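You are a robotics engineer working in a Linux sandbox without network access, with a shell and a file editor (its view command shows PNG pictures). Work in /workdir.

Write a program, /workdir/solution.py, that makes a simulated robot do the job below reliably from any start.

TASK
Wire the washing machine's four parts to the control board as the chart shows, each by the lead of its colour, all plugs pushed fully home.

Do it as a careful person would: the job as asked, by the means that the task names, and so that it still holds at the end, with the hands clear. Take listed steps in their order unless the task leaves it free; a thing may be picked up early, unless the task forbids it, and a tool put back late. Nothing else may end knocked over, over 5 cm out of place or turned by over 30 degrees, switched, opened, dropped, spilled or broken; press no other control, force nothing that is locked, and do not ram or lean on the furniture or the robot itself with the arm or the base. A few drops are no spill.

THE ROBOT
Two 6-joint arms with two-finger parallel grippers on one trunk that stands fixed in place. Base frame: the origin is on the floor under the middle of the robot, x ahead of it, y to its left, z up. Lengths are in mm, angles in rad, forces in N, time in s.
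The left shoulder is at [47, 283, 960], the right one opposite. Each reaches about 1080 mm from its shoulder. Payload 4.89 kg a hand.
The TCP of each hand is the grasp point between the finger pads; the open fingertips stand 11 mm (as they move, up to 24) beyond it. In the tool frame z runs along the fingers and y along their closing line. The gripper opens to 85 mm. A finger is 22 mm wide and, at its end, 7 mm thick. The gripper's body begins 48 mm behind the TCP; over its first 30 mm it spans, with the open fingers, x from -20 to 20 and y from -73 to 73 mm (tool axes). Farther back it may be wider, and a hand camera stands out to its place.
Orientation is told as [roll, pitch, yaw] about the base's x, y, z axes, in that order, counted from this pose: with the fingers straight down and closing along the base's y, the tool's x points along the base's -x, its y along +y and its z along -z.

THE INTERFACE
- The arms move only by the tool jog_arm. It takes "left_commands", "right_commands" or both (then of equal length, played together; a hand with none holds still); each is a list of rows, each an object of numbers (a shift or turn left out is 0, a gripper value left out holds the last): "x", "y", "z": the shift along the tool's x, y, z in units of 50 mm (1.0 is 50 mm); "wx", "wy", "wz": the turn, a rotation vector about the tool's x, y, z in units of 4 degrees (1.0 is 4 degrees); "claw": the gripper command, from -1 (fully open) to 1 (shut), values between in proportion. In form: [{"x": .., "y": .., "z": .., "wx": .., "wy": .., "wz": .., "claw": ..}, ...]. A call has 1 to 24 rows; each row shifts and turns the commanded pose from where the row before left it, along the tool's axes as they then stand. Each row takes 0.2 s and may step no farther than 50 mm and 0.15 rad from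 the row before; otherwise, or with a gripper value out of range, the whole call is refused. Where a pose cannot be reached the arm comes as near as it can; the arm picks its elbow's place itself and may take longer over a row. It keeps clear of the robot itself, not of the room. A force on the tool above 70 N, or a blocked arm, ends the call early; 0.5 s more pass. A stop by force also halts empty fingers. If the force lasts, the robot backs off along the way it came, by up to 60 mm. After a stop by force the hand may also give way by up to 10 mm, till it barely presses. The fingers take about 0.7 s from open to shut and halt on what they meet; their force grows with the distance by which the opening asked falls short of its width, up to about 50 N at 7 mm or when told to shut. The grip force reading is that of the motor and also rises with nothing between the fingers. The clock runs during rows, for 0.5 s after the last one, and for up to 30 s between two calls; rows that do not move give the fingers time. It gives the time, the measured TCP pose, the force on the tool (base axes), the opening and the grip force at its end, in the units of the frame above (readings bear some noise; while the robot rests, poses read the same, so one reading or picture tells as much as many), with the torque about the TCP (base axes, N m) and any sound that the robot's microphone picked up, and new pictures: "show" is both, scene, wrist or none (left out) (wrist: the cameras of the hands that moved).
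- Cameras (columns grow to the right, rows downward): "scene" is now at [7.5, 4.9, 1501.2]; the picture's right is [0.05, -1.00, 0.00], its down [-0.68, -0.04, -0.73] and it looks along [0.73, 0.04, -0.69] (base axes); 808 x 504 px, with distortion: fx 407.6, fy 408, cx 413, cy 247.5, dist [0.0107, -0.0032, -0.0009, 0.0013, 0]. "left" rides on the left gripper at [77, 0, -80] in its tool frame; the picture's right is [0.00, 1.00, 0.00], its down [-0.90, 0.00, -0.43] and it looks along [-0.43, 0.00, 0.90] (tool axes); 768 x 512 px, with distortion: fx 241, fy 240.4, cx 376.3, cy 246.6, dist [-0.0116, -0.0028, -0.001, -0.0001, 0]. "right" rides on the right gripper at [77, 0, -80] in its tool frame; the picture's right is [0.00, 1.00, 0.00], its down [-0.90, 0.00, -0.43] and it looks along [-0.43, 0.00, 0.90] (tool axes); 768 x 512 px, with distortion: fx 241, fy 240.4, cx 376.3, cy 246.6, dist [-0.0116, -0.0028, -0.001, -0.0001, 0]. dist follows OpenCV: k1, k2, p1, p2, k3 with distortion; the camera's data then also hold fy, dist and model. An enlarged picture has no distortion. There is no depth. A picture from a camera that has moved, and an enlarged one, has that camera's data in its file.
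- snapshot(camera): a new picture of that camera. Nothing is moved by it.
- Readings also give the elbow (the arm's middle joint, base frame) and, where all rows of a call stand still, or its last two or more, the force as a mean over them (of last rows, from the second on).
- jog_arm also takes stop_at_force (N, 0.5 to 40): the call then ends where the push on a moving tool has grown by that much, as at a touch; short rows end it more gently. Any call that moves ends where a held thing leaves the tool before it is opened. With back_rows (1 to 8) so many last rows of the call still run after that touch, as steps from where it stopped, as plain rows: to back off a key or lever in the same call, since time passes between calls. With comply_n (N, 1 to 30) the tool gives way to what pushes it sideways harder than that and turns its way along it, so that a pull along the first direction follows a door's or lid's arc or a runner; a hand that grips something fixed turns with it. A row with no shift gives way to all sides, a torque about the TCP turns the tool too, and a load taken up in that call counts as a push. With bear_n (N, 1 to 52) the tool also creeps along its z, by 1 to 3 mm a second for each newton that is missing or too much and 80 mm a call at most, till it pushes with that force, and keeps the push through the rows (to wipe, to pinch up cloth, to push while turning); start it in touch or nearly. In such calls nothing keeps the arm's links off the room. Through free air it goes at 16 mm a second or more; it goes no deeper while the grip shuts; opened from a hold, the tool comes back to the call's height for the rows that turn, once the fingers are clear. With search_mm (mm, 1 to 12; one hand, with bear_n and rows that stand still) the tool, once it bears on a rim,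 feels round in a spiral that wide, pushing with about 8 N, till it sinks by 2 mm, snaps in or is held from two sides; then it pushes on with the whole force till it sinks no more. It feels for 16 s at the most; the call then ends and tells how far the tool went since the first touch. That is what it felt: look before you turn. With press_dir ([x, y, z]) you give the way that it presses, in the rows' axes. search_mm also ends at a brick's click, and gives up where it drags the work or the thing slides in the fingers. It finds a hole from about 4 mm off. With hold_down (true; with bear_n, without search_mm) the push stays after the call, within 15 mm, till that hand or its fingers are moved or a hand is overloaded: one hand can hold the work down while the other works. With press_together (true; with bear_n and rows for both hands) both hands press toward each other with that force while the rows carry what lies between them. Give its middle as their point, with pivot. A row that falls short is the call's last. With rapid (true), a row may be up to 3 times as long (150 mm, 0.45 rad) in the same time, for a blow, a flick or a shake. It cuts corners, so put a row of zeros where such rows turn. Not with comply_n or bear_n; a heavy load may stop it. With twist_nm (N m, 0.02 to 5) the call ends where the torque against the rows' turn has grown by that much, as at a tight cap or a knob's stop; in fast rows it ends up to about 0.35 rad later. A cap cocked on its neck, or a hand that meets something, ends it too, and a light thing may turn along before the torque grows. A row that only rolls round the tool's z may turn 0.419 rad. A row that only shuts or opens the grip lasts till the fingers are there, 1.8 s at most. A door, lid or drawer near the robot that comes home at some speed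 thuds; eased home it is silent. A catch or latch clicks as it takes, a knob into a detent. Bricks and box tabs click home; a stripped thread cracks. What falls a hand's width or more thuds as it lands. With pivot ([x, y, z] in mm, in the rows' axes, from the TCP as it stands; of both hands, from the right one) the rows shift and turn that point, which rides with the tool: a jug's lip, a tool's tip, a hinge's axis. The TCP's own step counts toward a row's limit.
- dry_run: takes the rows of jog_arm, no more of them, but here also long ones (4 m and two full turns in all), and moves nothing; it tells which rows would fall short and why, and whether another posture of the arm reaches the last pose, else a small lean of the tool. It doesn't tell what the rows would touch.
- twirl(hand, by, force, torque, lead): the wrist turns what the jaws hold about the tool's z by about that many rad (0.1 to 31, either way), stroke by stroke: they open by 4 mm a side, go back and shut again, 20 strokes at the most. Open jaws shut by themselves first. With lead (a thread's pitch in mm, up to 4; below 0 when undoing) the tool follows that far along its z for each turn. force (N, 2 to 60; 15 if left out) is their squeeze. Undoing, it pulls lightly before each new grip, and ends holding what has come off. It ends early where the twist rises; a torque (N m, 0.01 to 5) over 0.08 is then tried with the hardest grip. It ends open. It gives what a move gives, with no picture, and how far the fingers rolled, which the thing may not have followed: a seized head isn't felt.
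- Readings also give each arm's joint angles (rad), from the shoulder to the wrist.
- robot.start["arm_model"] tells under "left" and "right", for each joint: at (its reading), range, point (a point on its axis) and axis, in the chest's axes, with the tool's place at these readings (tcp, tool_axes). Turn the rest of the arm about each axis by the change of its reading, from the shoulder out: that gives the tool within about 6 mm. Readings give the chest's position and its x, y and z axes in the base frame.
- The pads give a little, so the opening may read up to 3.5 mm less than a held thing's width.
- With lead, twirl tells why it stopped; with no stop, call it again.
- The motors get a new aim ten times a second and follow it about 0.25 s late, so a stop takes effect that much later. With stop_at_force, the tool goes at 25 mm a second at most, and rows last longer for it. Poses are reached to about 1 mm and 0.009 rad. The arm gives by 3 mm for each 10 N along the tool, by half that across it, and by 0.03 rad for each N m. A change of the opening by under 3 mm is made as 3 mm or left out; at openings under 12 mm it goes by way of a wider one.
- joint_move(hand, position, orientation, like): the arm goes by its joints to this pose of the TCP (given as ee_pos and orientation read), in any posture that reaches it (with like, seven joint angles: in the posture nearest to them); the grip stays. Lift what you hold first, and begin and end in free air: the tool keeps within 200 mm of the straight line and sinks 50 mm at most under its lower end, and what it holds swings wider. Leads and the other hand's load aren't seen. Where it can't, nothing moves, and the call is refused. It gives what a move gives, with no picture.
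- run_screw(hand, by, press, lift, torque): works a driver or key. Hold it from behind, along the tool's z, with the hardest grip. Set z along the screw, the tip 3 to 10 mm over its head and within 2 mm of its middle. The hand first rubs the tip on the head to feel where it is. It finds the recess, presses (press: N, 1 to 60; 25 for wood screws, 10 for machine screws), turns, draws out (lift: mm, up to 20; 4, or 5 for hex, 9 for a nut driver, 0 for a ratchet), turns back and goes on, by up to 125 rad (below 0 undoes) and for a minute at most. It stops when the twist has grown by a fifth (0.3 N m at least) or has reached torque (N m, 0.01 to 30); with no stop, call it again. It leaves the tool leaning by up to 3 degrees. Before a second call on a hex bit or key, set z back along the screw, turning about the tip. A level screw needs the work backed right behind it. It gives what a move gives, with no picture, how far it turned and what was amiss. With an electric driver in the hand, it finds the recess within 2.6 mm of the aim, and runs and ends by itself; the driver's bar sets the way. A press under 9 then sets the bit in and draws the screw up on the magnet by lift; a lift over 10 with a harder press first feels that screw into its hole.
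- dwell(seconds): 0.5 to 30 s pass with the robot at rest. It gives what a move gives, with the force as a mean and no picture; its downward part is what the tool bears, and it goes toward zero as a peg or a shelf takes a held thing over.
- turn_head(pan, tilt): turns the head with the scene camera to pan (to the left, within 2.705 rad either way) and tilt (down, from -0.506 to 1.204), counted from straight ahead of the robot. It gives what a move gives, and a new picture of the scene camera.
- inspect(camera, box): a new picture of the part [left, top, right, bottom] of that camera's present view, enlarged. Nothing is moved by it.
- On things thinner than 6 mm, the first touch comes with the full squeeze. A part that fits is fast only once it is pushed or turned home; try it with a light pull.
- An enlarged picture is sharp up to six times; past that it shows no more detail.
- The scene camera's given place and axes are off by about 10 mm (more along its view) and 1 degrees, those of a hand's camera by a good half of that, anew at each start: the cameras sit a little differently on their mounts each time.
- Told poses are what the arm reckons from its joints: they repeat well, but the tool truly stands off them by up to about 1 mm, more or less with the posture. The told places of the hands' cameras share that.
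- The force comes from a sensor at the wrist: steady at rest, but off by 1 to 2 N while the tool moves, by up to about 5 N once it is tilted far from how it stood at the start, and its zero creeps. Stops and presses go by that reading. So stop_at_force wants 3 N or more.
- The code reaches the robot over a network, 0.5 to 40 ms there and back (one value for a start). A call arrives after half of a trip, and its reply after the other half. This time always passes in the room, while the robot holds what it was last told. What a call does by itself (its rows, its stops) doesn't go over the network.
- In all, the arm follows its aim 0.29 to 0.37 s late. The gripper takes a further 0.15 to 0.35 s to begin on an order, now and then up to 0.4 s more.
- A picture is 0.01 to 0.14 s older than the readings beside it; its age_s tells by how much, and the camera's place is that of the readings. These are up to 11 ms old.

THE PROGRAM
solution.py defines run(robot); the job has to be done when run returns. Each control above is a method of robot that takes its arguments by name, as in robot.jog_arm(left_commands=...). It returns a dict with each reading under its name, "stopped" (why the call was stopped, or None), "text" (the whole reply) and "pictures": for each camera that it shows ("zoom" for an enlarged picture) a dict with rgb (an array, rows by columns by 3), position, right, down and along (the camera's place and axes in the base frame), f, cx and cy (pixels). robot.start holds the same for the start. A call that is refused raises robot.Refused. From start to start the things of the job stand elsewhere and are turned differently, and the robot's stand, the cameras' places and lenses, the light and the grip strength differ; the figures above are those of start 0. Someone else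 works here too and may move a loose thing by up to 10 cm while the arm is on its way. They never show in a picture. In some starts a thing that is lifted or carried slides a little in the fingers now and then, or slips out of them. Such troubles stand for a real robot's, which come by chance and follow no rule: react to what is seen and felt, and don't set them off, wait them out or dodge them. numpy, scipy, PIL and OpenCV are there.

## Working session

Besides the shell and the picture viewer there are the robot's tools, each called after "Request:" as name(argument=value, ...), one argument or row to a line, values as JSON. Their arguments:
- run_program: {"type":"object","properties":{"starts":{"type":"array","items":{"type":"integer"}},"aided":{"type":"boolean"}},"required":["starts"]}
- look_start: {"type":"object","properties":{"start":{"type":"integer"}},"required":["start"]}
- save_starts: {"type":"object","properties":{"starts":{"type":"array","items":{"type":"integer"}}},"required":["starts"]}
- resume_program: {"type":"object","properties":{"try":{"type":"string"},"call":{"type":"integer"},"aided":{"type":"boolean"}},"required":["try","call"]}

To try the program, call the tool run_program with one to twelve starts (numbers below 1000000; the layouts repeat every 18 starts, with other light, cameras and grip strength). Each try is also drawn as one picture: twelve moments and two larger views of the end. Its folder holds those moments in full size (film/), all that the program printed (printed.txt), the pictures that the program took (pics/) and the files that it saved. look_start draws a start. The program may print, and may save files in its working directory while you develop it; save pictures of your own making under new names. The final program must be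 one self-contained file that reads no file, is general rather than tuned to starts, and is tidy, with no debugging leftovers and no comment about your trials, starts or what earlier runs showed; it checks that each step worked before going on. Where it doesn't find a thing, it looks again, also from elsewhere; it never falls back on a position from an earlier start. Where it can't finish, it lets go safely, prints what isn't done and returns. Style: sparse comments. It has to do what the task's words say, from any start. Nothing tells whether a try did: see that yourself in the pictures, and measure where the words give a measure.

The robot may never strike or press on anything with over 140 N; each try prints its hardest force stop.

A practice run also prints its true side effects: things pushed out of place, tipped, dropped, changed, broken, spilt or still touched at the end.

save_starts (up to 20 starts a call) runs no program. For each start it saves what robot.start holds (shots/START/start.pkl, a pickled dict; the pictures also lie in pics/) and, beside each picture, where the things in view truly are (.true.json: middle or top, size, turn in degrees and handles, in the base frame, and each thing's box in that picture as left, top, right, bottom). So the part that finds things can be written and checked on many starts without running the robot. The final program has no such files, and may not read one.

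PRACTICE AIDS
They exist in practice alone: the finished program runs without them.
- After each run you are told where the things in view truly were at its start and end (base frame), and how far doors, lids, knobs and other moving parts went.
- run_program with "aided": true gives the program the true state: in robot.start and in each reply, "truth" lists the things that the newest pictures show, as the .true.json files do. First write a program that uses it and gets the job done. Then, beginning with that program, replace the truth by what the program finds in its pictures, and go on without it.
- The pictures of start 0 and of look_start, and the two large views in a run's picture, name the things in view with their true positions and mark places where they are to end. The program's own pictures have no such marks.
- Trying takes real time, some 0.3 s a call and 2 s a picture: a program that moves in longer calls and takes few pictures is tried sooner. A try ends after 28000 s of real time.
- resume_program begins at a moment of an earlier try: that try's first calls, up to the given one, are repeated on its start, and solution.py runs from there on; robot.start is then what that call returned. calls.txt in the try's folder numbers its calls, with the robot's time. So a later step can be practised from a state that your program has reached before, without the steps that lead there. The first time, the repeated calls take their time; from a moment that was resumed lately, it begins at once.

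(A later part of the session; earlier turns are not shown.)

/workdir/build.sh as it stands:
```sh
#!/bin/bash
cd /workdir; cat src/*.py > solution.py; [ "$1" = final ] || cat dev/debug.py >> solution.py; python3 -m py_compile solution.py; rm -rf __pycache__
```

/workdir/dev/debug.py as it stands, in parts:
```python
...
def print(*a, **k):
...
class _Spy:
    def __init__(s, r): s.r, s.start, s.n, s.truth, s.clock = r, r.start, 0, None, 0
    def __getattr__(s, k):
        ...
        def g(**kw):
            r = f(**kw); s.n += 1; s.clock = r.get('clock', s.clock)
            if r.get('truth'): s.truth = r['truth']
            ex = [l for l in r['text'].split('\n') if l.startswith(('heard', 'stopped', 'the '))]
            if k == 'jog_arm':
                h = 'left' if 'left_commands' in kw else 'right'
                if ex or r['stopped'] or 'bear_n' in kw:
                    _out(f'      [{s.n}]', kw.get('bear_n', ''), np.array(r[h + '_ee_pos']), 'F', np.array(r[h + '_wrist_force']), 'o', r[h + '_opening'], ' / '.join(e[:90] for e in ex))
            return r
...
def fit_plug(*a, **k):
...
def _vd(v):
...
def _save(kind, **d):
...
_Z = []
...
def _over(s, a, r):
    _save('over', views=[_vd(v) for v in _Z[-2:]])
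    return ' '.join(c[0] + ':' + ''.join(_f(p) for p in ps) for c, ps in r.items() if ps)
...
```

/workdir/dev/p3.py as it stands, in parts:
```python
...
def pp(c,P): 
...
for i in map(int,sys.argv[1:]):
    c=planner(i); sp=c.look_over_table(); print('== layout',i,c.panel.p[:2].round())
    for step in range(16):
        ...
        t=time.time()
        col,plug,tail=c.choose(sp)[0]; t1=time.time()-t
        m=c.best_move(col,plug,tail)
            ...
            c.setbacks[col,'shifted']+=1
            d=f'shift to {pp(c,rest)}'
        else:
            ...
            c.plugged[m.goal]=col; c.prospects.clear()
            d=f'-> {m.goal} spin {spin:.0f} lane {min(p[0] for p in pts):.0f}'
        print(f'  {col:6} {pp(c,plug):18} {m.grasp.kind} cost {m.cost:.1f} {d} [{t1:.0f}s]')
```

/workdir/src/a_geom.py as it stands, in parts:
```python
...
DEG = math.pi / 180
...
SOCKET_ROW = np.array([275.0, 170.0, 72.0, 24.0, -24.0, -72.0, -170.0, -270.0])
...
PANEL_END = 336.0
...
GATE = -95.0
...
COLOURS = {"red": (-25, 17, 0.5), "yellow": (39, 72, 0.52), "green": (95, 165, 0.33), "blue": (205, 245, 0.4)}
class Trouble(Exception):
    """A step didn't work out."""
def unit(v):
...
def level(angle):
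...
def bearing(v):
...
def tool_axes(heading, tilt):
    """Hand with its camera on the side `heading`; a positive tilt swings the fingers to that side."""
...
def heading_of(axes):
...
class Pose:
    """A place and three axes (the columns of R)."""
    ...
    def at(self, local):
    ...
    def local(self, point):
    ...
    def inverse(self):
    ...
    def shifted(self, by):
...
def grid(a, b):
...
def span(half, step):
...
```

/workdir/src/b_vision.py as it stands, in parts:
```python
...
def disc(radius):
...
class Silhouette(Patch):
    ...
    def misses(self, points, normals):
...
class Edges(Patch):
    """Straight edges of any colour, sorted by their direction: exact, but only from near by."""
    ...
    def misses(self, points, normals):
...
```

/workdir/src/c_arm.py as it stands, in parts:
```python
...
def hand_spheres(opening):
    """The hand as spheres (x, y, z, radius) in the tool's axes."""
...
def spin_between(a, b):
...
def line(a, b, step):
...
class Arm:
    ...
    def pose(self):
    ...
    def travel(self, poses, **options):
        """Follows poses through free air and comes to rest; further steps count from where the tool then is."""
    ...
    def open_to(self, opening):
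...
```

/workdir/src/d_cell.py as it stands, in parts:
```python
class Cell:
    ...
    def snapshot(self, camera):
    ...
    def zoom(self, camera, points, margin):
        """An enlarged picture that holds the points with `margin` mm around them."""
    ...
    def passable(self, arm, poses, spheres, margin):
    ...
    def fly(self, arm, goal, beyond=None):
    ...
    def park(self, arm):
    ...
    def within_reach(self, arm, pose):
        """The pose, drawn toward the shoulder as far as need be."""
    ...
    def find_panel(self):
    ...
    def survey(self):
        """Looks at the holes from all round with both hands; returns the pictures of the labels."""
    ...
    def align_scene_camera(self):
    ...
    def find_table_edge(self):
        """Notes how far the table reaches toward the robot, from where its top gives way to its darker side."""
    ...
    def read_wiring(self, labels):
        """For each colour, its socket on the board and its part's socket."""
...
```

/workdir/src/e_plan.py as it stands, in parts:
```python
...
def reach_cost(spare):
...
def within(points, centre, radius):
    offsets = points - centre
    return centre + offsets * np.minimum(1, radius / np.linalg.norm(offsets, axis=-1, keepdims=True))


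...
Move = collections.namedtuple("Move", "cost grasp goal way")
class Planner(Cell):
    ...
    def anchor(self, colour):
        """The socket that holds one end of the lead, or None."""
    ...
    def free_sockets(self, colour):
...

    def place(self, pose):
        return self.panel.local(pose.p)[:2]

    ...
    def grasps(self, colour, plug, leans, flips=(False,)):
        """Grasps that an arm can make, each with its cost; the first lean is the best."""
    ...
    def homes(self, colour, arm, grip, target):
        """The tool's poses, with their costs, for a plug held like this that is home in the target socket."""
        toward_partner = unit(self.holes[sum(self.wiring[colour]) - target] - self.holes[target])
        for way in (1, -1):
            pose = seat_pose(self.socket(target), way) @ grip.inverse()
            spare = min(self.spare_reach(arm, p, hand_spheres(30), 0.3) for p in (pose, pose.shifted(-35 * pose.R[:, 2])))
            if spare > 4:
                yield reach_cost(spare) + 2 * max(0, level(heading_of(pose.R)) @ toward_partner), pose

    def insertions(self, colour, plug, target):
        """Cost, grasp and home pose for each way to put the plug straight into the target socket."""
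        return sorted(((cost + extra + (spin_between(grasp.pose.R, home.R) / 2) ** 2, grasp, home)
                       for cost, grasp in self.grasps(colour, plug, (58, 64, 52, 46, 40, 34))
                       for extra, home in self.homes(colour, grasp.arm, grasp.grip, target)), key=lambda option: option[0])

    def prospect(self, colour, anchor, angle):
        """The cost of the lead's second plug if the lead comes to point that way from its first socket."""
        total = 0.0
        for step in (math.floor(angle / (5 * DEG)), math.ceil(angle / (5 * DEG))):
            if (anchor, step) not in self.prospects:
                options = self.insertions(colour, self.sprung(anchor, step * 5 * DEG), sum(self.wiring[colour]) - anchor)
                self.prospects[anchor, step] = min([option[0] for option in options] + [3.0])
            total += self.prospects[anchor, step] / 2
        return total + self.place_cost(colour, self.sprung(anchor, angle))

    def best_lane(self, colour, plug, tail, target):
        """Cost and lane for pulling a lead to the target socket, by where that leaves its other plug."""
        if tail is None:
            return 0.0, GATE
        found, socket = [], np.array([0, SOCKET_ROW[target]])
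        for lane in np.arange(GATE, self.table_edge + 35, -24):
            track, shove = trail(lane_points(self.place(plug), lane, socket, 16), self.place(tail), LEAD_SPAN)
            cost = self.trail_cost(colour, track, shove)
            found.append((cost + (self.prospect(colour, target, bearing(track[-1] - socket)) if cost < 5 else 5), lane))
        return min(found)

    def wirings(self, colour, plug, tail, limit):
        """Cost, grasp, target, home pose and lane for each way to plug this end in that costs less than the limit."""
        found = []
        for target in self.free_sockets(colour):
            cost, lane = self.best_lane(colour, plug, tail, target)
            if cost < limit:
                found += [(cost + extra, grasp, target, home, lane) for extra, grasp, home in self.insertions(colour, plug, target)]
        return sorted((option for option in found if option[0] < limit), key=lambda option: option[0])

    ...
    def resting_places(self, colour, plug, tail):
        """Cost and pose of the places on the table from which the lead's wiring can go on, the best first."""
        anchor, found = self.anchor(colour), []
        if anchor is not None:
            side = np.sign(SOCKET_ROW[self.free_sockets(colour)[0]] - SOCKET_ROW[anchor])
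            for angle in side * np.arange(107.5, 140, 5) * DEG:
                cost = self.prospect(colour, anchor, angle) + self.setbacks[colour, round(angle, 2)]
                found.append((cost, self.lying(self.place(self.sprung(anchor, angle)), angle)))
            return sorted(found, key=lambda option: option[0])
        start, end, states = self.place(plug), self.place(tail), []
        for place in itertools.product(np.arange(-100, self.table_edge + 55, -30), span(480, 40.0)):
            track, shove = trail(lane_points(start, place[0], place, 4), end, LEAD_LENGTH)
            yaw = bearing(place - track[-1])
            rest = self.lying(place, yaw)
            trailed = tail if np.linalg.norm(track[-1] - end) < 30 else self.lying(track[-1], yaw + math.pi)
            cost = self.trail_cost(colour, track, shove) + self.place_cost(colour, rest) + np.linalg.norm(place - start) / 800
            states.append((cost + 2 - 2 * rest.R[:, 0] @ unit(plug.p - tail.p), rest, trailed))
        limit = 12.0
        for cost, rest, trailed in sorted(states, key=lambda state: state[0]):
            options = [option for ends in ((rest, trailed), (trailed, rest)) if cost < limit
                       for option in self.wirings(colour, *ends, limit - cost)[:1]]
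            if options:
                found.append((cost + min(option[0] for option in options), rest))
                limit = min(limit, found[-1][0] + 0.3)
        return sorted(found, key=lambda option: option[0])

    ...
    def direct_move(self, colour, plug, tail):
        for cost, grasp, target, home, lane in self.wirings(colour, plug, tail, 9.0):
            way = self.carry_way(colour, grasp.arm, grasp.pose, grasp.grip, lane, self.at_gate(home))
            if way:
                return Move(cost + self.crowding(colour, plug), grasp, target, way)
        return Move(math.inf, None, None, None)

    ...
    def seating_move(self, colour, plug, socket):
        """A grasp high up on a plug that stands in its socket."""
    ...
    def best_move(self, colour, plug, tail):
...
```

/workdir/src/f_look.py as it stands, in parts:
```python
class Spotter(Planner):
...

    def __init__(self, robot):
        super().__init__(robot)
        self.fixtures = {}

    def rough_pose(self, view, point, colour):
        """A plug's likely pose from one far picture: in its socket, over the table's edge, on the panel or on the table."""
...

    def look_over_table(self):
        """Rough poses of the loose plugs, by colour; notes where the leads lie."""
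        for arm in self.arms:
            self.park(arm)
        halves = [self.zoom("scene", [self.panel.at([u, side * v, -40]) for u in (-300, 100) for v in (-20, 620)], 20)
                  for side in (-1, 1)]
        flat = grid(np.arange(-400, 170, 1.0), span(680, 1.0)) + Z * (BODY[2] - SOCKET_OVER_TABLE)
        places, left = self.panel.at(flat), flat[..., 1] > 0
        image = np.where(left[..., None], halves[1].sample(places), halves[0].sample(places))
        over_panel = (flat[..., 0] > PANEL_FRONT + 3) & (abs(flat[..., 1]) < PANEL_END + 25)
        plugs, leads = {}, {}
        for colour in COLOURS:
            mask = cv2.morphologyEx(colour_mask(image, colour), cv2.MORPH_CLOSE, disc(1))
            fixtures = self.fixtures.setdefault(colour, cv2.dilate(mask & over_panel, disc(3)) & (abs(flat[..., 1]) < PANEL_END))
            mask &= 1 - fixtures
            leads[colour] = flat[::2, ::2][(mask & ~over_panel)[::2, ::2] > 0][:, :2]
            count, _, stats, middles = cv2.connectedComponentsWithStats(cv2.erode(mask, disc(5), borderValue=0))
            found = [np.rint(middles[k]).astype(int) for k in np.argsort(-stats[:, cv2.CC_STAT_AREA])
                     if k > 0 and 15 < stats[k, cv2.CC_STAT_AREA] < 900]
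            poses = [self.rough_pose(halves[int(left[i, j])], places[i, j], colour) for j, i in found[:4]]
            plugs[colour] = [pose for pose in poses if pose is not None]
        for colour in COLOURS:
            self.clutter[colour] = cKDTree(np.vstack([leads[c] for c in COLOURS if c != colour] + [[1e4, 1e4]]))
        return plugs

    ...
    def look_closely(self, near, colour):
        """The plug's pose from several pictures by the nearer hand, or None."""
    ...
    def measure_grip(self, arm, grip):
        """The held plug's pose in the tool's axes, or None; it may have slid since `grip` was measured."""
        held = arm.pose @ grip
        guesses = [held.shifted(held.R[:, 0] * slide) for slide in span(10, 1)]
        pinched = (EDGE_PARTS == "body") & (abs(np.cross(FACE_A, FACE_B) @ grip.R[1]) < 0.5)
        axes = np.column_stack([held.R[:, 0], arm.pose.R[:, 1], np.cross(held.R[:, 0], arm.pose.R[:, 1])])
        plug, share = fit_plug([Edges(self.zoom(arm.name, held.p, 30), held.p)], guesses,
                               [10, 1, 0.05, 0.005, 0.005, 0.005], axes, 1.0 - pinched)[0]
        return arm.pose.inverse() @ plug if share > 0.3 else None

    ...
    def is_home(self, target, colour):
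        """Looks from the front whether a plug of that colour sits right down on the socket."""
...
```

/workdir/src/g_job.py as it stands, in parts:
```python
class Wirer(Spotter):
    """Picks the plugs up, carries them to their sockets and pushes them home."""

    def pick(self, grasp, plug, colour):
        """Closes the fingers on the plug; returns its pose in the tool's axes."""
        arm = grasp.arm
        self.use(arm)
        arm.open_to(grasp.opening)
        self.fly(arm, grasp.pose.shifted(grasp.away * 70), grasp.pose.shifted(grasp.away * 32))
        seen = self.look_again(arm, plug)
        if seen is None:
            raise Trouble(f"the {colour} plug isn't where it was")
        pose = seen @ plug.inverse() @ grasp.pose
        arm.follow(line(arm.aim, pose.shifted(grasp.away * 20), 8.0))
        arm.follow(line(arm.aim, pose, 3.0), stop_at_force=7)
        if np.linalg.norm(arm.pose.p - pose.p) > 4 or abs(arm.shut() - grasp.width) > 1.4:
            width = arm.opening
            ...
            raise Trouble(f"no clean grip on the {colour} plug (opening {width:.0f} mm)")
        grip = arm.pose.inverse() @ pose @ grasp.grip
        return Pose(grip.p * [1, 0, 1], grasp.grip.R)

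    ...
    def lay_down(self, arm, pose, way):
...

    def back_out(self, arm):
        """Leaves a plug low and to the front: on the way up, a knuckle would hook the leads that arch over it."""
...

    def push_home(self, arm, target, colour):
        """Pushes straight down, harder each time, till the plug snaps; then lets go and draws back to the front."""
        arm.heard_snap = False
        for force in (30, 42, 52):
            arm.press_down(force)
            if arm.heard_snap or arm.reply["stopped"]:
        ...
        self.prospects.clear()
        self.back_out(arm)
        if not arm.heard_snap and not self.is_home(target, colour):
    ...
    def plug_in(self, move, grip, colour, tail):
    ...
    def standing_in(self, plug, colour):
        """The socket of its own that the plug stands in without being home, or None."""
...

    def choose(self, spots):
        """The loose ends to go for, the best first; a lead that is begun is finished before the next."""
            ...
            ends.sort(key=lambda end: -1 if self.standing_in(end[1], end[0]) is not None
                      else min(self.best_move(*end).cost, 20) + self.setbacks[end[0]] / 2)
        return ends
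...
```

```bash
cd /workdir && python3 - <<'EOF'
p='/workdir/src/e_plan.py'; s=open(p).read()
s=s.replace('''    def place(self, pose):''','''    def outward(self, socket):
        """The way along the row from the lead's other socket to this one; the hand leans that way."""
        partner = next(sum(pair) - socket for pair in self.wiring.values() if socket in pair)
        return np.sign(SOCKET_ROW[socket] - SOCKET_ROW[partner])

    def hindrance(self, colour):
        """How much the lead, once wired, is in the way of the knuckles and the camera at the other free sockets."""
        own, total = SOCKET_ROW[list(self.wiring[colour])], 0
        for k in set(range(len(SOCKET_ROW))) - set(self.plugged) - set(self.wiring[colour]):
            knuckle, camera = SOCKET_ROW[k] + self.outward(k) * np.array([60, 140])
            total += (own.min() < knuckle < own.max()) + 2 * (abs(own - camera).min() < 25)
        return total

    def place(self, pose):''')
s=s.replace('''        toward_partner = unit(self.holes[sum(self.wiring[colour]) - target] - self.holes[target])
''','''        twisted = 0.8 + 0.5 * self.hindrance(colour)
''')
s=s.replace("reach_cost(spare) + 2 * max(0, level(heading_of(pose.R)) @ toward_partner), pose","reach_cost(spare) + twisted * (pose.R[:, 2] @ self.panel.R[:, 1] * self.outward(target) > 0), pose")
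s=s.replace('''        return sorted(((cost + extra + (spin_between(grasp.pose.R, home.R) / 2) ** 2, grasp, home)
                       for cost, grasp in self.grasps(colour, plug, (58, 64, 52, 46, 40, 34))
''','''        grasps = self.grasps(colour, plug, (58, 64, 52, 46, 40, 34))
        grasps += [(cost + 2.5, grasp) for cost, grasp in self.grasps(colour, plug, (36, 42, 30), (True,))]
        return sorted(((cost + extra + (spin_between(grasp.pose.R, home.R) / 2) ** 2, grasp, home) for cost, grasp in grasps
''')
s=s.replace("min([option[0] for option in options] + [3.0])","min([option[0] for option in options] + [8.0])")
s=s.replace("(self.prospect(colour, target, bearing(track[-1] - socket)) if cost < 5 else 5)","(self.prospect(colour, target, bearing(track[-1] - socket)) if cost < 5 else 8)")
s=s.replace("in self.wirings(colour, plug, tail, 9.0)","in self.wirings(colour, plug, tail, 14.0)").replace("limit = 12.0","limit = 16.0")
s=s.replace("radius / np.linalg.norm(offsets, axis=-1, keepdims=True))","radius / (np.linalg.norm(offsets, axis=-1, keepdims=True) + 1e-6))")
open(p,'w').write(s)
p='/workdir/src/g_job.py'; s=open(p).read()
s=s.replace("min(self.best_move(*end).cost, 20) + self.setbacks[end[0]] / 2)","min(self.best_move(*end).cost, 20) + self.hindrance(end[0]) + self.setbacks[end[0]] / 2)")
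open(p,'w').write(s)
p='/workdir/src/f_look.py'; s=open(p).read()
s=s.replace('''        guesses = [held.shifted(held.R[:, 0] * slide) for slide in span(10, 1)]
''','''        view, closing = self.zoom(arm.name, held.p, 30), arm.pose.R[:, 1]
        across = unit(np.cross(closing, held.p - view.pose.p))
''')
s=s.replace('''        axes = np.column_stack([held.R[:, 0], arm.pose.R[:, 1], np.cross(held.R[:, 0], arm.pose.R[:, 1])])
        plug, share = fit_plug([Edges(self.zoom(arm.name, held.p, 30), held.p)], guesses,
                               [10, 1, 0.05, 0.005, 0.005, 0.005], axes, 1.0 - pinched)[0]
''','''        plug, share = fit_plug([Edges(view, held.p)], [held.shifted(across * slide) for slide in span(10, 1)],
                               [10, 1, 0.05, 0.005, 0.005, 0.005], np.column_stack([across, closing, np.cross(across, closing)]),
                               1.0 - pinched)[0]
''')
open(p,'w').write(s)
p='/workdir/dev/p3.py'; s=open(p).read()
s=s[:s.index("        print(f'  {col:6}")]+'''        print(f"{col[0]}{pp(c,plug)} {m.grasp.arm.name[0]}{m.grasp.kind[1]}{'f' if m.grasp.kind[2] else ''} {m.cost:.1f} {d}",end=' | ')
'''
s=s.replace("d=f'shift to {pp(c,rest)}'","d=f'S{pp(c,rest)}'").replace("d=f'-> {m.goal} spin {spin:.0f} lane {min(p[0] for p in pts):.0f}'","d=f'>{m.goal}'+(f' SPIN{spin:.0f}' if abs(spin)>80 else '')").replace("print('== layout',i,c.panel.p[:2].round())","print('\\n==',i,c.panel.p[:2].round(),end=' ')")
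open(p,'w').write(s)
EOF
(python3 dev/p3.py 0 1 2 3 4 5 6 7 8 > /tmp/p3a.txt & python3 dev/p3.py 9 10 11 12 13 14 15 16 17 > /tmp/p3b.txt; wait); cat /tmp/p3a.txt /tmp/p3b.txt
```

```text
== 0 [839.  40.] r(-103,-106,95) r15 2.8 S(-160,280,96) | r(-126,-66,-84) r52 1.0 >3 | r(-153,256,135) l58 0.2 >0 | g(-154,-20,-103) r15 3.0 S(-130,-360,-93) | g(-110,-13,87) l46 0.8 >5 | g(-122,-322,-128) r58 0.3 >7 | b(-72,134,-88) l58 2.7 >1 | b(-88,434,120) l58 1.4 >4 | y(-200,13,98) l58 0.9 >2 | y(-143,-167,-133) r40 0.8 >6 | 
== 1 [ 891. -111.] r(-86,-52,96) r15 3.0 S(-160,320,97) | r(-117,-25,-83) r58 1.3 >3 | r(-138,265,132) l34 1.2 >0 | b(-176,55,-86) l15 3.2 S(-160,-80,-85) | b(-187,267,95) l58 1.8 >1 | b(-160,-57,-137) r40 1.2 >4 | g(-79,108,-95) r0 4.4 S(-100,-360,-93) | g(-85,-12,88) r64 1.3 >5 | g(-103,-330,-124) r58 0.6 >7 | y(-186,-127,106) r58 1.8 >6 | y(-97,-431,-122) r58 0.9 >2 | 
== 2 [ 840. -111.] g(-197,-5,-91) r58 1.9 >7 | g(-120,-19,128) r58 1.2 >5 | b(-193,80,-95) r58 1.2 >4 | b(-150,210,135) l40 1.0 >1 | y(-136,-27,81) r15 1.8 S(-160,160,87) | y(-160,160,87) l58 0.3 >2 | y(-166,-151,-139) r58 0.2 >6 | r(-89,-95,105) r15 2.6 S(-160,320,99) | r(-107,-24,-81) r58 0.8 >3 | r(-138,265,132) l40 0.7 >0 | 
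== 3 [890.  39.] b(-161,83,-93) l15 4.1 S(-130,-80,-89) | b(-130,-80,-89) r40 2.6 >4 | b(-126,224,129) l40 1.8 >1 | r(-197,-15,102) l15 4.4 S(-160,280,93) | r(-144,-68,-87) r40 1.9 >3 | r(-155,255,136) l46 0.6 >0 | g(-121,28,-95) r0 4.8 S(-160,-360,-94) | g(-134,-13,86) l40 2.5 >5 | g(-140,-312,-132) r40 1.7 >7 | y(-166,-121,104) r58 4.2 >6 SPIN166 | y(-79,-437,-118) r58 2.1 >2 | 
== 4 [841. -10.] r(-86,-84,100) r15 3.8 S(-160,320,98) | r(-113,-25,-82) r52 2.7 >3 | r(-139,265,132) l52 1.3 >0 | g(-128,-32,-89) r15 4.0 S(-160,-360,-92) | g(-146,-12,88) l40 1.8 >5 | g(-141,-312,-132) r58 1.1 >7 | b(-162,120,-111) l58 3.1 >1 | b(-48,444,112) l52 1.5 >4 | y(-170,-135,104) r58 1.7 >6 | y(-81,-436,-119) r58 0.9 >2 | 
== 5 [840. -61.] b(-173,29,-97) r52 1.1 >4 | b(-128,223,129) l40 0.7 >1 | g(-72,85,-87) l15 2.1 S(-130,-80,-95) | g(-130,-80,-95) r58 0.6 >7 | g(-127,-23,129) r58 0.6 >5 | r(-81,-37,97) r15 2.3 S(-160,320,98) | r(-110,-24,-82) r58 0.5 >3 | r(-139,265,132) l46 0.5 >0 | y(-18,-474,-69) r15 3.2 S(-100,-480,-83) | y(-138,-149,111) r58 1.7 >6 | y(-97,-430,-122) r58 0.9 >2 | 
== 6 [890. -61.] g(-141,-47,-95) r46 4.1 >7 | g(-114,-17,126) r46 3.8 >5 SPIN144 | b(-138,100,-90) l15 4.4 S(-130,-80,-89) | b(-130,-80,-89) r58 2.9 >4 | b(-125,224,129) l30f 2.9 >1 | y(-195,-8,97) l15 2.6 S(-160,160,90) | y(-160,160,90) l58 1.1 >2 | y(-154,-159,-136) r40 0.8 >6 | r(-94,-90,97) r15 3.0 S(-160,320,96) | r(-123,-26,-84) r58 1.2 >3 | r(-139,265,132) l34 0.9 >0 | 
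== 7 [840. -10.] b(-189,41,-91) r46 2.1 >4 | b(-153,208,135) l46 1.6 >1 | r(-102,-56,93) r15 3.7 S(-160,320,95) | r(-130,-27,-85) r52 1.6 >3 | r(-142,263,133) l52 1.3 >0 | g(-119,76,-88) r15 3.9 S(-100,-320,-88) | g(-112,28,92) l40 2.1 >5 | g(-111,-327,-126) r58 0.1 >7 | y(-193,-59,99) l15 2.2 S(-160,80,93) | y(-160,80,93) l58 0.7 >2 | y(-128,-175,-130) r46 0.7 >6 | 
== 8 [841. -11.] b(-162,34,-82) r52 1.0 >4 | b(-161,203,137) l52 0.6 >1 | r(-102,-59,86) l15 2.8 S(-130,320,91) | r(-121,-28,-89) r46 1.2 >3 | r(-120,275,128) l52 0.3 >0 | y(-139,-53,85) l15 2.1 S(-160,80,92) | y(-160,80,92) l58 0.7 >2 | y(-130,-174,-130) r46 0.7 >6 | g(-105,93,-100) r15 3.9 S(-160,-320,-97) | g(-120,26,83) l58 1.7 >5 | g(-157,-302,-136) r58 0.2 >7 | 
== 9 [840. -11.] b(-199,16,-89) r52 0.8 >4 | b(-160,203,137) l52 0.5 >1 | r(-94,-92,93) r15 2.4 S(-160,320,95) | r(-131,-27,-85) r58 1.5 >3 | r(-139,265,132) l52 0.3 >0 | y(-152,12,87) l46 1.1 >2 | y(-145,-165,-133) r46 0.6 >6 | g(-99,57,-102) r15 3.8 S(-160,-320,-98) | g(-110,24,82) l58 1.9 >5 | g(-156,-302,-136) r58 0.2 >7 | 
== 10 [890. -12.] b(-194,75,-100) l15 3.2 S(-160,-40,-93) | b(-160,-40,-93) r46 1.7 >4 | b(-126,224,129) l40 1.1 >1 | r(-115,-22,93) r15 3.3 S(-160,280,95) | r(-128,-67,-85) r52 1.6 >3 | r(-153,256,136) l40 0.8 >0 | y(-167,-92,92) r15 3.1 S(-160,160,91) | y(-160,160,91) l58 1.4 >2 | y(-152,-161,-135) r40 1.2 >6 | g(-72,50,-92) l15 4.6 S(-160,-80,-102) | g(-160,-80,-102) r40 3.1 >7 | g(-124,-21,128) r46 2.7 >5 SPIN142 | 
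== 11 [840. -10.] g(-192,-3,-100) r15 3.6 S(-160,-360,-92) | g(-148,-12,88) l40 1.8 >5 | g(-141,-311,-133) r58 1.1 >7 | b(-166,69,-98) l15 2.0 S(-160,-40,-90) | b(-160,-40,-90) r58 0.6 >4 | b(-137,218,131) l46 0.5 >1 | r(-117,-70,91) r15 3.1 S(-160,320,93) | r(-143,-28,-87) r58 0.5 >3 | r(-139,265,132) l52 0.3 >0 | y(-176,-98,98) l15 2.3 S(-160,120,98) | y(-160,120,98) l58 0.7 >2 | y(-105,-186,-124) r40 0.7 >6 | 
== 12 [840.  -9.] b(-196,66,-95) r40 2.4 >4 | b(-144,214,133) l46 1.5 >1 | g(-131,-31,-92) r46 3.3 >7 | g(-137,-28,131) r58 2.8 >5 SPIN139 | y(-85,-25,82) l15 2.2 S(-160,120,94) | y(-160,120,94) l58 0.7 >2 | y(-124,-177,-129) r46 0.7 >6 | r(-74,-89,87) r15 2.4 S(-160,320,94) | r(-135,-27,-86) r58 0.6 >3 | r(-139,265,132) l52 0.3 >0 | 
== 13 [840. -11.] b(-158,77,-87) r40 1.8 >4 | b(-142,215,133) l46 0.5 >1 | r(-89,-49,90) r15 2.3 S(-160,320,95) | r(-130,-27,-85) r58 0.6 >3 | r(-139,265,132) l52 0.3 >0 | g(-95,51,-92) r15 3.3 S(-130,-360,-93) | g(-111,-12,87) l40 1.5 >5 | g(-122,-322,-128) r58 0.1 >7 | y(-164,-26,86) l40 1.3 >2 | y(-155,-159,-136) r46 0.6 >6 | 
== 14 [842. -60.] g(-163,-11,-94) r58 0.7 >7 | g(-145,-33,133) r58 0.7 >5 | b(-80,151,-102) l15 3.3 S(-130,-200,-98) | b(-83,145,82) l58 1.2 >1 | b(-121,-80,-128) r40 1.1 >4 | y(-166,-97,92) r15 2.3 S(-160,160,91) | y(-160,160,91) l58 0.7 >2 | y(-150,-162,-135) r52 0.4 >6 | r(-104,-107,96) r15 2.4 S(-160,320,95) | r(-127,-26,-85) r58 0.6 >3 | r(-139,265,132) l46 0.5 >0 | 
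== 15 [841. -10.] b(-180,53,-94) r40 1.4 >4 | b(-142,215,133) l46 0.5 >1 | r(-116,-31,90) l15 2.8 S(-160,320,94) | r(-138,-27,-86) r58 0.6 >3 | r(-139,265,132) l52 0.3 >0 | y(-138,-107,88) r15 2.2 S(-160,80,91) | y(-160,80,91) l58 0.7 >2 | y(-134,-172,-131) r46 0.7 >6 | g(-110,92,-98) r15 3.8 S(-160,-320,-96) | g(-125,26,84) l58 1.7 >5 | g(-157,-301,-136) r58 0.2 >7 | 
== 16 [841.  90.] g(-184,-39,-100) l15 2.9 S(-130,-360,-90) | g(-129,-12,90) l58 1.6 >5 | g(-121,-322,-128) r46 0.7 >7 | b(-79,126,-93) l58 2.7 >1 | b(-72,439,117) l58 1.4 >4 | y(-135,20,86) l15 2.2 S(-160,120,91) | y(-155,-228,-89) r58 0.7 >6 | y(-142,69,133) l40 0.7 >2 | r(-118,-69,101) l34 1.9 >0 | r(-130,29,-130) l58 0.9 >3 | 
== 17 [840. -11.] b(-203,44,-94) r46 2.2 >4 | b(-149,211,134) l46 1.6 >1 | g(-159,26,-96) r15 3.1 S(-160,-320,-92) | g(-145,28,88) l52 1.4 >5 | g(-158,-301,-137) r58 0.2 >7 | y(-91,-38,86) r15 2.5 S(-160,120,95) | y(-160,120,95) l58 1.0 >2 | y(-123,-177,-128) r46 0.7 >6 | r(-76,-99,89) r15 2.4 S(-160,320,95) | r(-132,-27,-85) r58 0.5 >3 | r(-139,265,132) l52 0.3 >0 | 
```

```bash
cd /workdir && python3 - <<'EOF'
p='/workdir/src/e_plan.py'; s=open(p).read()
s=s.replace("twisted = 0.8 + 0.5 * self.hindrance(colour)","twisted = 0.8 + self.hindrance(colour)")
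s=s.replace("twisted * (pose.R[:, 2] @ self.panel.R[:, 1] * self.outward(target) > 0), pose","twisted * self.leans_inward(pose, target), pose")
s=s.replace('''    def hindrance(self''','''    def leans_inward(self, pose, socket):
        return pose.R[:, 2] @ self.panel.R[:, 1] * self.outward(socket) > 0

    def hindrance(self''')
s=s.replace('''                found += [(cost + extra, grasp, target, home, lane) for extra, grasp, home in self.insertions(colour, plug, target)]
''','''                found += [(cost + extra + 4 * (tail is not None and self.leans_inward(home, target)), grasp, target, home, lane)
                          for extra, grasp, home in self.insertions(colour, plug, target)]
''')
s=s.replace('''        total = 0.0
        for step in''','''        total = 3.0 * (angle * self.outward(anchor) > 0)
        for step in''')
open(p,'w').write(s)
EOF
(python3 dev/p3.py 0 1 2 3 4 5 6 7 8 > /tmp/p3a.txt & python3 dev/p3.py 9 10 11 12 13 14 15 16 17 > /tmp/p3b.txt; wait); cat /tmp/p3a.txt /tmp/p3b.txt | sed -E 's/([rgby])\([^)]*\) /\1 /g; s/S\([^)]*\)/S/g'
```

```text
== 0 [839.  40.] r r15 2.8 S | r r52 1.0 >3 | r l58 0.2 >0 | g r15 3.0 S | g l46 0.8 >5 | g r58 0.3 >7 | b l15 2.7 S | b r40 1.1 >4 | b l52 0.3 >1 | y l58 0.9 >2 | y r40 0.8 >6 | 
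== 1 [ 891. -111.] r r15 3.0 S | r r58 1.3 >3 | r l34 1.2 >0 | b l15 3.2 S | b l58 1.8 >1 | b r40 1.2 >4 | g r0 4.4 S | g r64 1.3 >5 | g r58 0.6 >7 | y r15 3.6 S | y l40 1.9 >2 | y r46 0.7 >6 | 
== 2 [ 840. -111.] g r58 1.9 >7 | g r58 1.2 >5 | b r58 1.2 >4 | b l40 1.0 >1 | y r15 1.8 S | y l58 0.3 >2 | y r58 0.2 >6 | r r15 2.6 S | r r58 0.8 >3 | r l40 0.7 >0 | 
== 3 [890.  39.] b l15 4.1 S | b r40 2.6 >4 | b l40 1.8 >1 | r l15 4.4 S | r r40 1.9 >3 | r l46 0.6 >0 | g r0 4.8 S | g l40 2.5 >5 | g r40 1.7 >7 | y r15 7.0 S | y r58 5.4 >6 | y l15 6.3 S | y l36f 3.0 >2 | 
== 4 [841. -10.] r r15 3.8 S | r r52 2.7 >3 | r l52 1.3 >0 | g r15 4.0 S | g l40 1.8 >5 | g r58 1.1 >7 | b l15 4.4 S | b l15 2.6 S | b r58 0.5 >4 | b l46 0.5 >1 | y r15 2.3 S | y l58 0.7 >2 | y r40 0.7 >6 | 
== 5 [840. -61.] b r52 1.1 >4 | b l40 0.7 >1 | g l15 2.1 S | g r58 0.6 >7 | g r58 0.6 >5 | r r15 2.3 S | r r58 0.5 >3 | r l46 0.5 >0 | y r15 3.2 S | y l58 1.5 >2 | y r46 0.5 >6 | 
== 6 [890. -61.] g r46 5.1 >7 | g r46 4.8 >5 SPIN144 | b l15 4.4 S | b r58 2.9 >4 | b l30f 2.9 >1 | y l15 2.6 S | y l58 1.1 >2 | y r40 0.8 >6 | r r15 3.0 S | r r58 1.2 >3 | r l34 0.9 >0 | 
== 7 [840. -10.] b r46 2.1 >4 | b l46 1.6 >1 | r r15 3.7 S | r r52 1.6 >3 | r l52 1.3 >0 | g r15 3.9 S | g l40 2.1 >5 | g r58 0.1 >7 | y l15 2.2 S | y l58 0.7 >2 | y r46 0.7 >6 | 
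== 8 [841. -11.] b r52 1.0 >4 | b l52 0.6 >1 | r l15 2.8 S | r r46 1.2 >3 | r l52 0.3 >0 | y l15 2.1 S | y l58 0.7 >2 | y r46 0.7 >6 | g r15 3.9 S | g l58 1.7 >5 | g r58 0.2 >7 | 
== 9 [840. -11.] b r52 0.8 >4 | b l52 0.5 >1 | r r15 2.4 S | r r58 1.5 >3 | r l52 0.3 >0 | y l46 1.1 >2 | y r46 0.6 >6 | g r15 3.8 S | g l58 1.9 >5 | g r58 0.2 >7 | 
== 10 [890. -12.] b l15 3.2 S | b r46 1.7 >4 | b l40 1.1 >1 | r r15 3.3 S | r r52 1.6 >3 | r l40 0.8 >0 | y r15 3.1 S | y l58 1.4 >2 | y r40 1.2 >6 | g l15 4.6 S | g r40 3.1 >7 | g r46 2.7 >5 SPIN142 | 
== 11 [840. -10.] g r15 3.6 S | g l40 1.8 >5 | g r58 1.1 >7 | b l15 2.0 S | b r58 0.6 >4 | b l46 0.5 >1 | r r15 3.1 S | r r58 0.5 >3 | r l52 0.3 >0 | y l15 2.3 S | y l58 0.7 >2 | y r40 0.7 >6 | 
== 12 [840.  -9.] b r40 2.4 >4 | b l46 1.5 >1 | g r46 3.8 >7 | g r58 3.3 >5 SPIN139 | y l15 2.2 S | y l58 0.7 >2 | y r46 0.7 >6 | r r15 2.4 S | r r58 0.6 >3 | r l52 0.3 >0 | 
== 13 [840. -11.] b r40 1.8 >4 | b l46 0.5 >1 | r r15 2.3 S | r r58 0.6 >3 | r l52 0.3 >0 | g r15 3.3 S | g l40 1.5 >5 | g r58 0.1 >7 | y l40 1.3 >2 | y r46 0.6 >6 | 
== 14 [842. -60.] g r58 0.7 >7 | g r58 0.7 >5 | b l15 3.3 S | b l58 1.2 >1 | b r40 1.1 >4 | y r15 2.3 S | y l58 0.7 >2 | y r52 0.4 >6 | r r15 2.4 S | r r58 0.6 >3 | r l46 0.5 >0 | 
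== 15 [841. -10.] b r40 1.4 >4 | b l46 0.5 >1 | r l15 2.8 S | r r58 0.6 >3 | r l52 0.3 >0 | y r15 2.2 S | y l58 0.7 >2 | y r46 0.7 >6 | g r15 3.8 S | g l58 1.7 >5 | g r58 0.2 >7 | 
== 16 [841.  90.] g l15 2.9 S | g l58 1.6 >5 | g r46 0.7 >7 | b l15 4.5 S | b l15 2.9 S | b r40 1.8 >4 | b l58 0.1 >1 | y l15 2.2 S | y r58 0.7 >6 | y l40 0.7 >2 | r l34 1.9 >0 | r l58 0.9 >3 | 
== 17 [840. -11.] b r46 2.2 >4 | b l46 1.6 >1 | g r15 3.1 S | g l52 1.4 >5 | g r58 0.2 >7 | y r15 2.5 S | y l58 1.0 >2 | y r46 0.7 >6 | r r15 2.4 S | r r58 0.5 >3 | r l52 0.3 >0 | 
```

```bash
cd /workdir && python3 - <<'EOF'
p='/workdir/src/f_look.py'; s=open(p).read()
i=s.index("    def look_over_table"); j=s.index("        flat = grid(")
s=s[:i]+'''    def from_above(self, arm, shift):
        self.fly(arm, self.within_reach(arm, self.panel @ Pose([shift - 100, arm.side * 220, 300], tool_axes(math.pi, 10 * DEG))))
        view = self.snapshot(arm.name)
        self.park(arm)
        return view

    def look_over_table(self, shift=None):
        """Rough poses of the loose plugs by colour, from the head or, with a shift, from the hands; notes where the leads lie."""
        for arm in self.arms:
            self.park(arm)
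        halves = [self.zoom("scene", [self.panel.at([u, arm.side * v, -40]) for u in (-300, 100) for v in (-20, 620)], 20)
                  if shift is None else self.from_above(arm, shift) for arm in self.arms[::-1]]
'''+s[j:]
s=s.replace('''            fixtures = self.fixtures.setdefault(colour, cv2.dilate(mask & over_panel, disc(3)) & (abs(flat[..., 1]) < PANEL_END))
            mask &= 1 - fixtures
''','''            if shift is None:
                mask &= 1 - self.fixtures.setdefault(colour, cv2.dilate(mask & over_panel, disc(3)) & (abs(flat[..., 1]) < PANEL_END))
''')
open(p,'w').write(s)
p='/workdir/src/g_job.py'; s=open(p).read()
i=s.index("    def back_out"); j=s.index("    def push_home")
s=s[:i]+'''    def withdraw(self, arm):
        """Takes the empty hand out to the front: on the way up, a knuckle would hook the leads that arch over it."""
        for rise, force in ((0, 8), (-12, 8), (24, 8), (20, 14), (20, 20)):
            u, _, z = self.panel.local(arm.aim.p)
            if u < GATE - 10 or arm.aim.p[2] > self.cruise - 10:
                return
            step = arm.aim.shifted(Z * rise)
            poses = line(arm.aim, step, 5.0) + line(step, step.shifted(self.panel.R[:, 0] * (GATE - 25 - u)), 5.0)
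            if self.passable(arm, [arm.aim] + poses, hand_spheres(arm.opening), -3):
                arm.travel(poses, stop_at_force=force)

    def leave_plug(self, arm):
        arm.open_to(arm.opening + 9)
        start, outward = arm.aim, 15 * unit(-arm.aim.R[:, 2] * [1, 1, 0])
        corners = [start] + [start.shifted(outward + self.panel.R @ [u, 0, z]) for u, z in ((-2, 14), (-30, 14), (-55, -6), (GATE - 25, -6))]
        arm.travel([pose for a, b in zip(corners, corners[1:]) for pose in line(a, b, 5.0)], stop_at_force=8)
        self.withdraw(arm)

'''+s[j:]
s=s.replace("self.back_out(arm)","self.leave_plug(arm)").replace("        arm.heard_snap = False\n","")
s=s.replace("        grip = arm.pose.inverse() @ pose @ grasp.grip\n","        arm.heard_snap = False\n        grip = arm.pose.inverse() @ pose @ grasp.grip\n")
i=s.index("    def choose(self")
s=s[:i]+'''    def urgency(self, colour, spot, tail):
        """The lower, the sooner this end is gone for."""
        doubt = 5 * sum(np.linalg.norm(spot.p - place) < 25 for place in self.misses) + self.setbacks[colour] / 2
        if self.standing_in(spot, colour) is not None:
            return doubt
        return doubt + min(self.best_move(colour, spot, tail).cost, 20) + self.hindrance(colour)

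    def next_end(self):
        """The loose end to go for; a lead that is begun is finished before the next."""
        left = [colour for colour in COLOURS if self.free_sockets(colour)]
        begun = [colour for colour in left if self.anchor(colour) is not None and self.setbacks[colour] < 5]
        for shift in (None, 0, 110, -80):
            spots = self.look_over_table(shift)
            ends = [(colour, *pair) for colour in begun or left for pair in self.ends(colour, spots[colour])
                    if sum(np.linalg.norm(pair[0].p - place) < 25 for place in self.misses) < 2]
            if ends:
                return ends[0] if len(ends) == 1 else min(ends, key=lambda end: self.urgency(*end))
        self.setbacks.update(3 * begun)
        raise Trouble("no loose plug is in sight")

    def attempt(self, colour, spot, tail):
        """One go at a loose plug: into its socket if it can, else to a better place."""
        plug = self.look_closely(spot.p, colour)
        if plug is None:
            self.misses.append(spot.p)
            raise Trouble(f"the {colour} plug can't be made out")
        socket = self.standing_in(plug, colour)
        move = self.best_move(colour, plug, tail) if socket is None else self.seating_move(colour, plug, socket)
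        if move.grasp is None:
            self.misses.append(spot.p)
            raise Trouble(f"the {colour} plug can't be reached")
        self.setbacks[colour, move.grasp.kind] += 0.6
        grip = self.pick(move.grasp, plug, colour)
        if socket is not None:
            self.push_home(move.grasp.arm, socket, colour)
        elif isinstance(move.goal, Pose):
            self.setbacks[colour, "shifted"] += 1
            self.lay_down(move.grasp.arm, move.goal, move.way)
        else:
            self.plug_in(move, grip, colour, tail)
        self.setbacks[colour, move.grasp.kind] -= 0.6

    def prepare(self):
        for arm in self.arms:
            self.park(arm)
        self.find_panel()
        labels = self.survey()
        self.align_scene_camera()
        self.find_table_edge()
        self.wiring = self.read_wiring(labels)

    def advance(self):
        """Takes the next step; tells whether the job is done."""
        if not self.wiring:
            self.prepare()
        elif len(self.plugged) < len(SOCKET_ROW):
            end = self.next_end()
            self.setbacks[end[0]] += 1
            self.attempt(*end)
            self.setbacks[end[0]] -= 1
        else:
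            self.plugged = {k: colour for k, colour in sorted(self.plugged.items()) if self.is_home(k, colour)}
            self.prospects.clear()
            return len(self.plugged) == len(SOCKET_ROW)
        return False

    def stand_clear(self):
        for arm in self.arms:
            try:
                if arm.opening < 22:
                    arm.open_to(30)
                if self.wiring:
                    self.withdraw(arm)
                self.park(arm)
            except (Trouble, self.robot.Refused) as trouble:
                print(trouble)

    def wire(self):
        for _ in range(30):
            try:
                if self.advance():
                    break
            except (Trouble, self.robot.Refused) as trouble:
                print(trouble)
                self.stand_clear()
        self.stand_clear()
        undone = [colour for colour in COLOURS if not self.wiring or self.free_sockets(colour)]
        print(f"not wired: {', '.join(undone)}" if undone else "all four leads are wired")


def run(robot):
    Wirer(robot).wire()
'''
s=s.replace('''    def pick(self''','''    def __init__(self, robot):
        super().__init__(robot)
        self.misses = []

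    def pick(self''',1)
open(p,'w').write(s)
p='/workdir/dev/debug.py'; s=open(p).read()
s=s.replace("s.r, s.start, s.n, s.truth, s.clock = r, r.start, 0, None, 0","s.r, s.start, s.n, s.truth, s.clock, s.Refused = r, r.start, 0, None, 0, r.Refused")
s=s.replace("if ex or r['stopped'] or 'bear_n' in kw:","if ex or r['stopped'] or kw.get('bear_n', 0) > 2:")
s=s.replace("    _save('over', views=[_vd(v) for v in _Z[-2:]])","    if not a or a[0] is None: _save('over', views=[_vd(v) for v in _Z[-2:]])")
open(p,'w').write(s)
p='/workdir/dev/p3.py'; s=open(p).read()
s=s.replace("col,plug,tail=c.choose(sp)[0]","c.look_over_table=lambda *a:sp; col,plug,tail=c.next_end()")
open(p,'w').write(s)
EOF
cat > dev/sum.py <<'EOF'
# one line per step of each run's trace
import sys,re,glob
for R in sys.argv[1:]:
    out=[];cur=''
    for l in open(R+'/trace.txt'):
        l=l.strip(); n=re.match(r'\[(\d+)',l); n=n and n.group(1)
        if 'ATTEMPT' in l: out.append(cur); cur=f"@{n} "+re.search(r'ATTEMPT \((\w)',l).group(1)
        elif ' locate ' in l: m=re.search(r'locate \((None|\(.*?\)), ([-\d.]+)',l); cur+=f" {m.group(1)}{m.group(2)}"
        elif ' Move(' in l: cur+=' '+l[l.index('Move(')+5:-1]
        elif 'look_again' in l: m=re.search(r'\[([^\]]*)\] ([-\d.]+)',l[l.index('->'):]); v=[float(x) for x in m.group(1).split()]; cur+=f" la{m.group(2)}"+(f"{v[:2]}" if max(map(abs,v))>1.5 else '')
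        elif 'pick  ->' in l: cur+=' o'+re.search(r'open (\S+)',l).group(1)
        elif 'measure_grip' in l:
            m=re.search(r'-> \[(.*?)\].*=> (None|\[(.*?)\] \S+) ([-\d.]+)',l)
            d=[round(float(b)-float(a),1) for a,b in zip(m.group(1).split(),m.group(3).split())] if m.group(3) else None
            cur+=f" mg{m.group(4)}"+(str(d) if d is None or max(map(abs,d))>1.5 else '')
        elif 'enter  ->' in l:
            m=re.search(r'-> (\w+) tip \[(.*?)\]',l); v=[float(x) for x in m.group(2).split()]; cur+=f" e{v[2]:.0f}"+('' if m.group(1)=='True' and max(map(abs,v[:2]))<1.6 else f"{m.group(1)}{v[:2]}")
        elif re.match(r'\[\d+\] ',l):
            b=re.match(r'\[\d+\] (\d*) ?\[',l).group(1); h=re.search(r'heard: ([^/]*)',l); st=re.search(r'stopped[^:]*: (.{0,40})',l)
            cur+=(f" b{b}" if b else '')+(f" <{h.group(1).strip()}>" if h else '')+(f" STOP@{n}"+('' if 'changed by' in st.group(1) else f"({st.group(1)})") if st else '')
        elif 'PRINT' in l: cur+=' !! '+l[6:]
        elif 'put_back' in l: cur+=' PUTBACK'
        elif 'gap_under' in l: m=l.split('-> ')[1].split(); cur+=f" g{m[0]}:{m[1]}/{m[2]}"
    print('==',R,l[:60]); print('\n'.join(o for o in out+[cur] if o))
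EOF
python3 dev/sum.py runs/017_start9; ./build.sh
```

```text
== runs/017_start9 PRINT {0: 'red', 1: 'blue', 2: 'yellow', 3: 'red', 4: 'blue'
@38 b (-200,16,8|-90,0,0)0.69 0.8 r52w18 4 la0.88 o18.0 mg0.84 e-7 b30 <snap> b2
@65 b (-158,217,8|126,-0,0)0.68 0.2 l58w18 1 la0.81 o18.0 mg0.67 e-6 b30 <snap> b2
@91 y (-152,12,8|88,0,-1)0.70 1.1 l46w18 2 la0.81 o18.0 mg0.74 e-6 b30 <snap> b2
@118 y (-141,-178,9|-128,-4,-180)0.77 0.4 r52w18 6 la0.90 o18.0 mg0.85 e-7 b30 <snap> b2
@144 r (-94,-92,8|93,0,-1)0.72 2.4 r15w18 (-160,320,8|95,-0,0) la0.83 o18.0
@165 r (-125,-21,8|-87,-0,1)0.75 0.7 r52w18 3 la0.88 o18.0 mg0.90 e-8 b30 <snap> b2
@192 r (-137,277,8|120,0,0)0.66 0.1 l58w18 0 la0.82 o18.0 mg0.66 e-6 b30 <snap> b2
@218 g (-99,57,8|-103,0,1)0.63 3.9 r15w18 (-160,-320,8|-98,-0,0) la0.77 o18.0
@240 g (-159,-320,8|-96,-0,1)0.69 3.0 r58w18 7 la0.84 o18.0 mg0.82 e-7 b30 <snap> b2
@267 g (-111,-0,8|118,-0,-0)0.68 3.7 r58w18 5 la0.79 o18.0 mg0.82 e-8 b30 <snap> b2 g0:0.15/0.76 g1:0.33/0.77 g2:-0.05/0.66 g3:-0.08/0.80 g4:0.08/0.82 g5:-0.69/0.70 g6:-0.16/0.81 g7:-0.03/0.78 !! {0: 'red', 1: 'blue', 2: 'yellow', 3: 'red', 4: 'blue', 5: 'green', 6: 'yellow', 7: 'green'}
```

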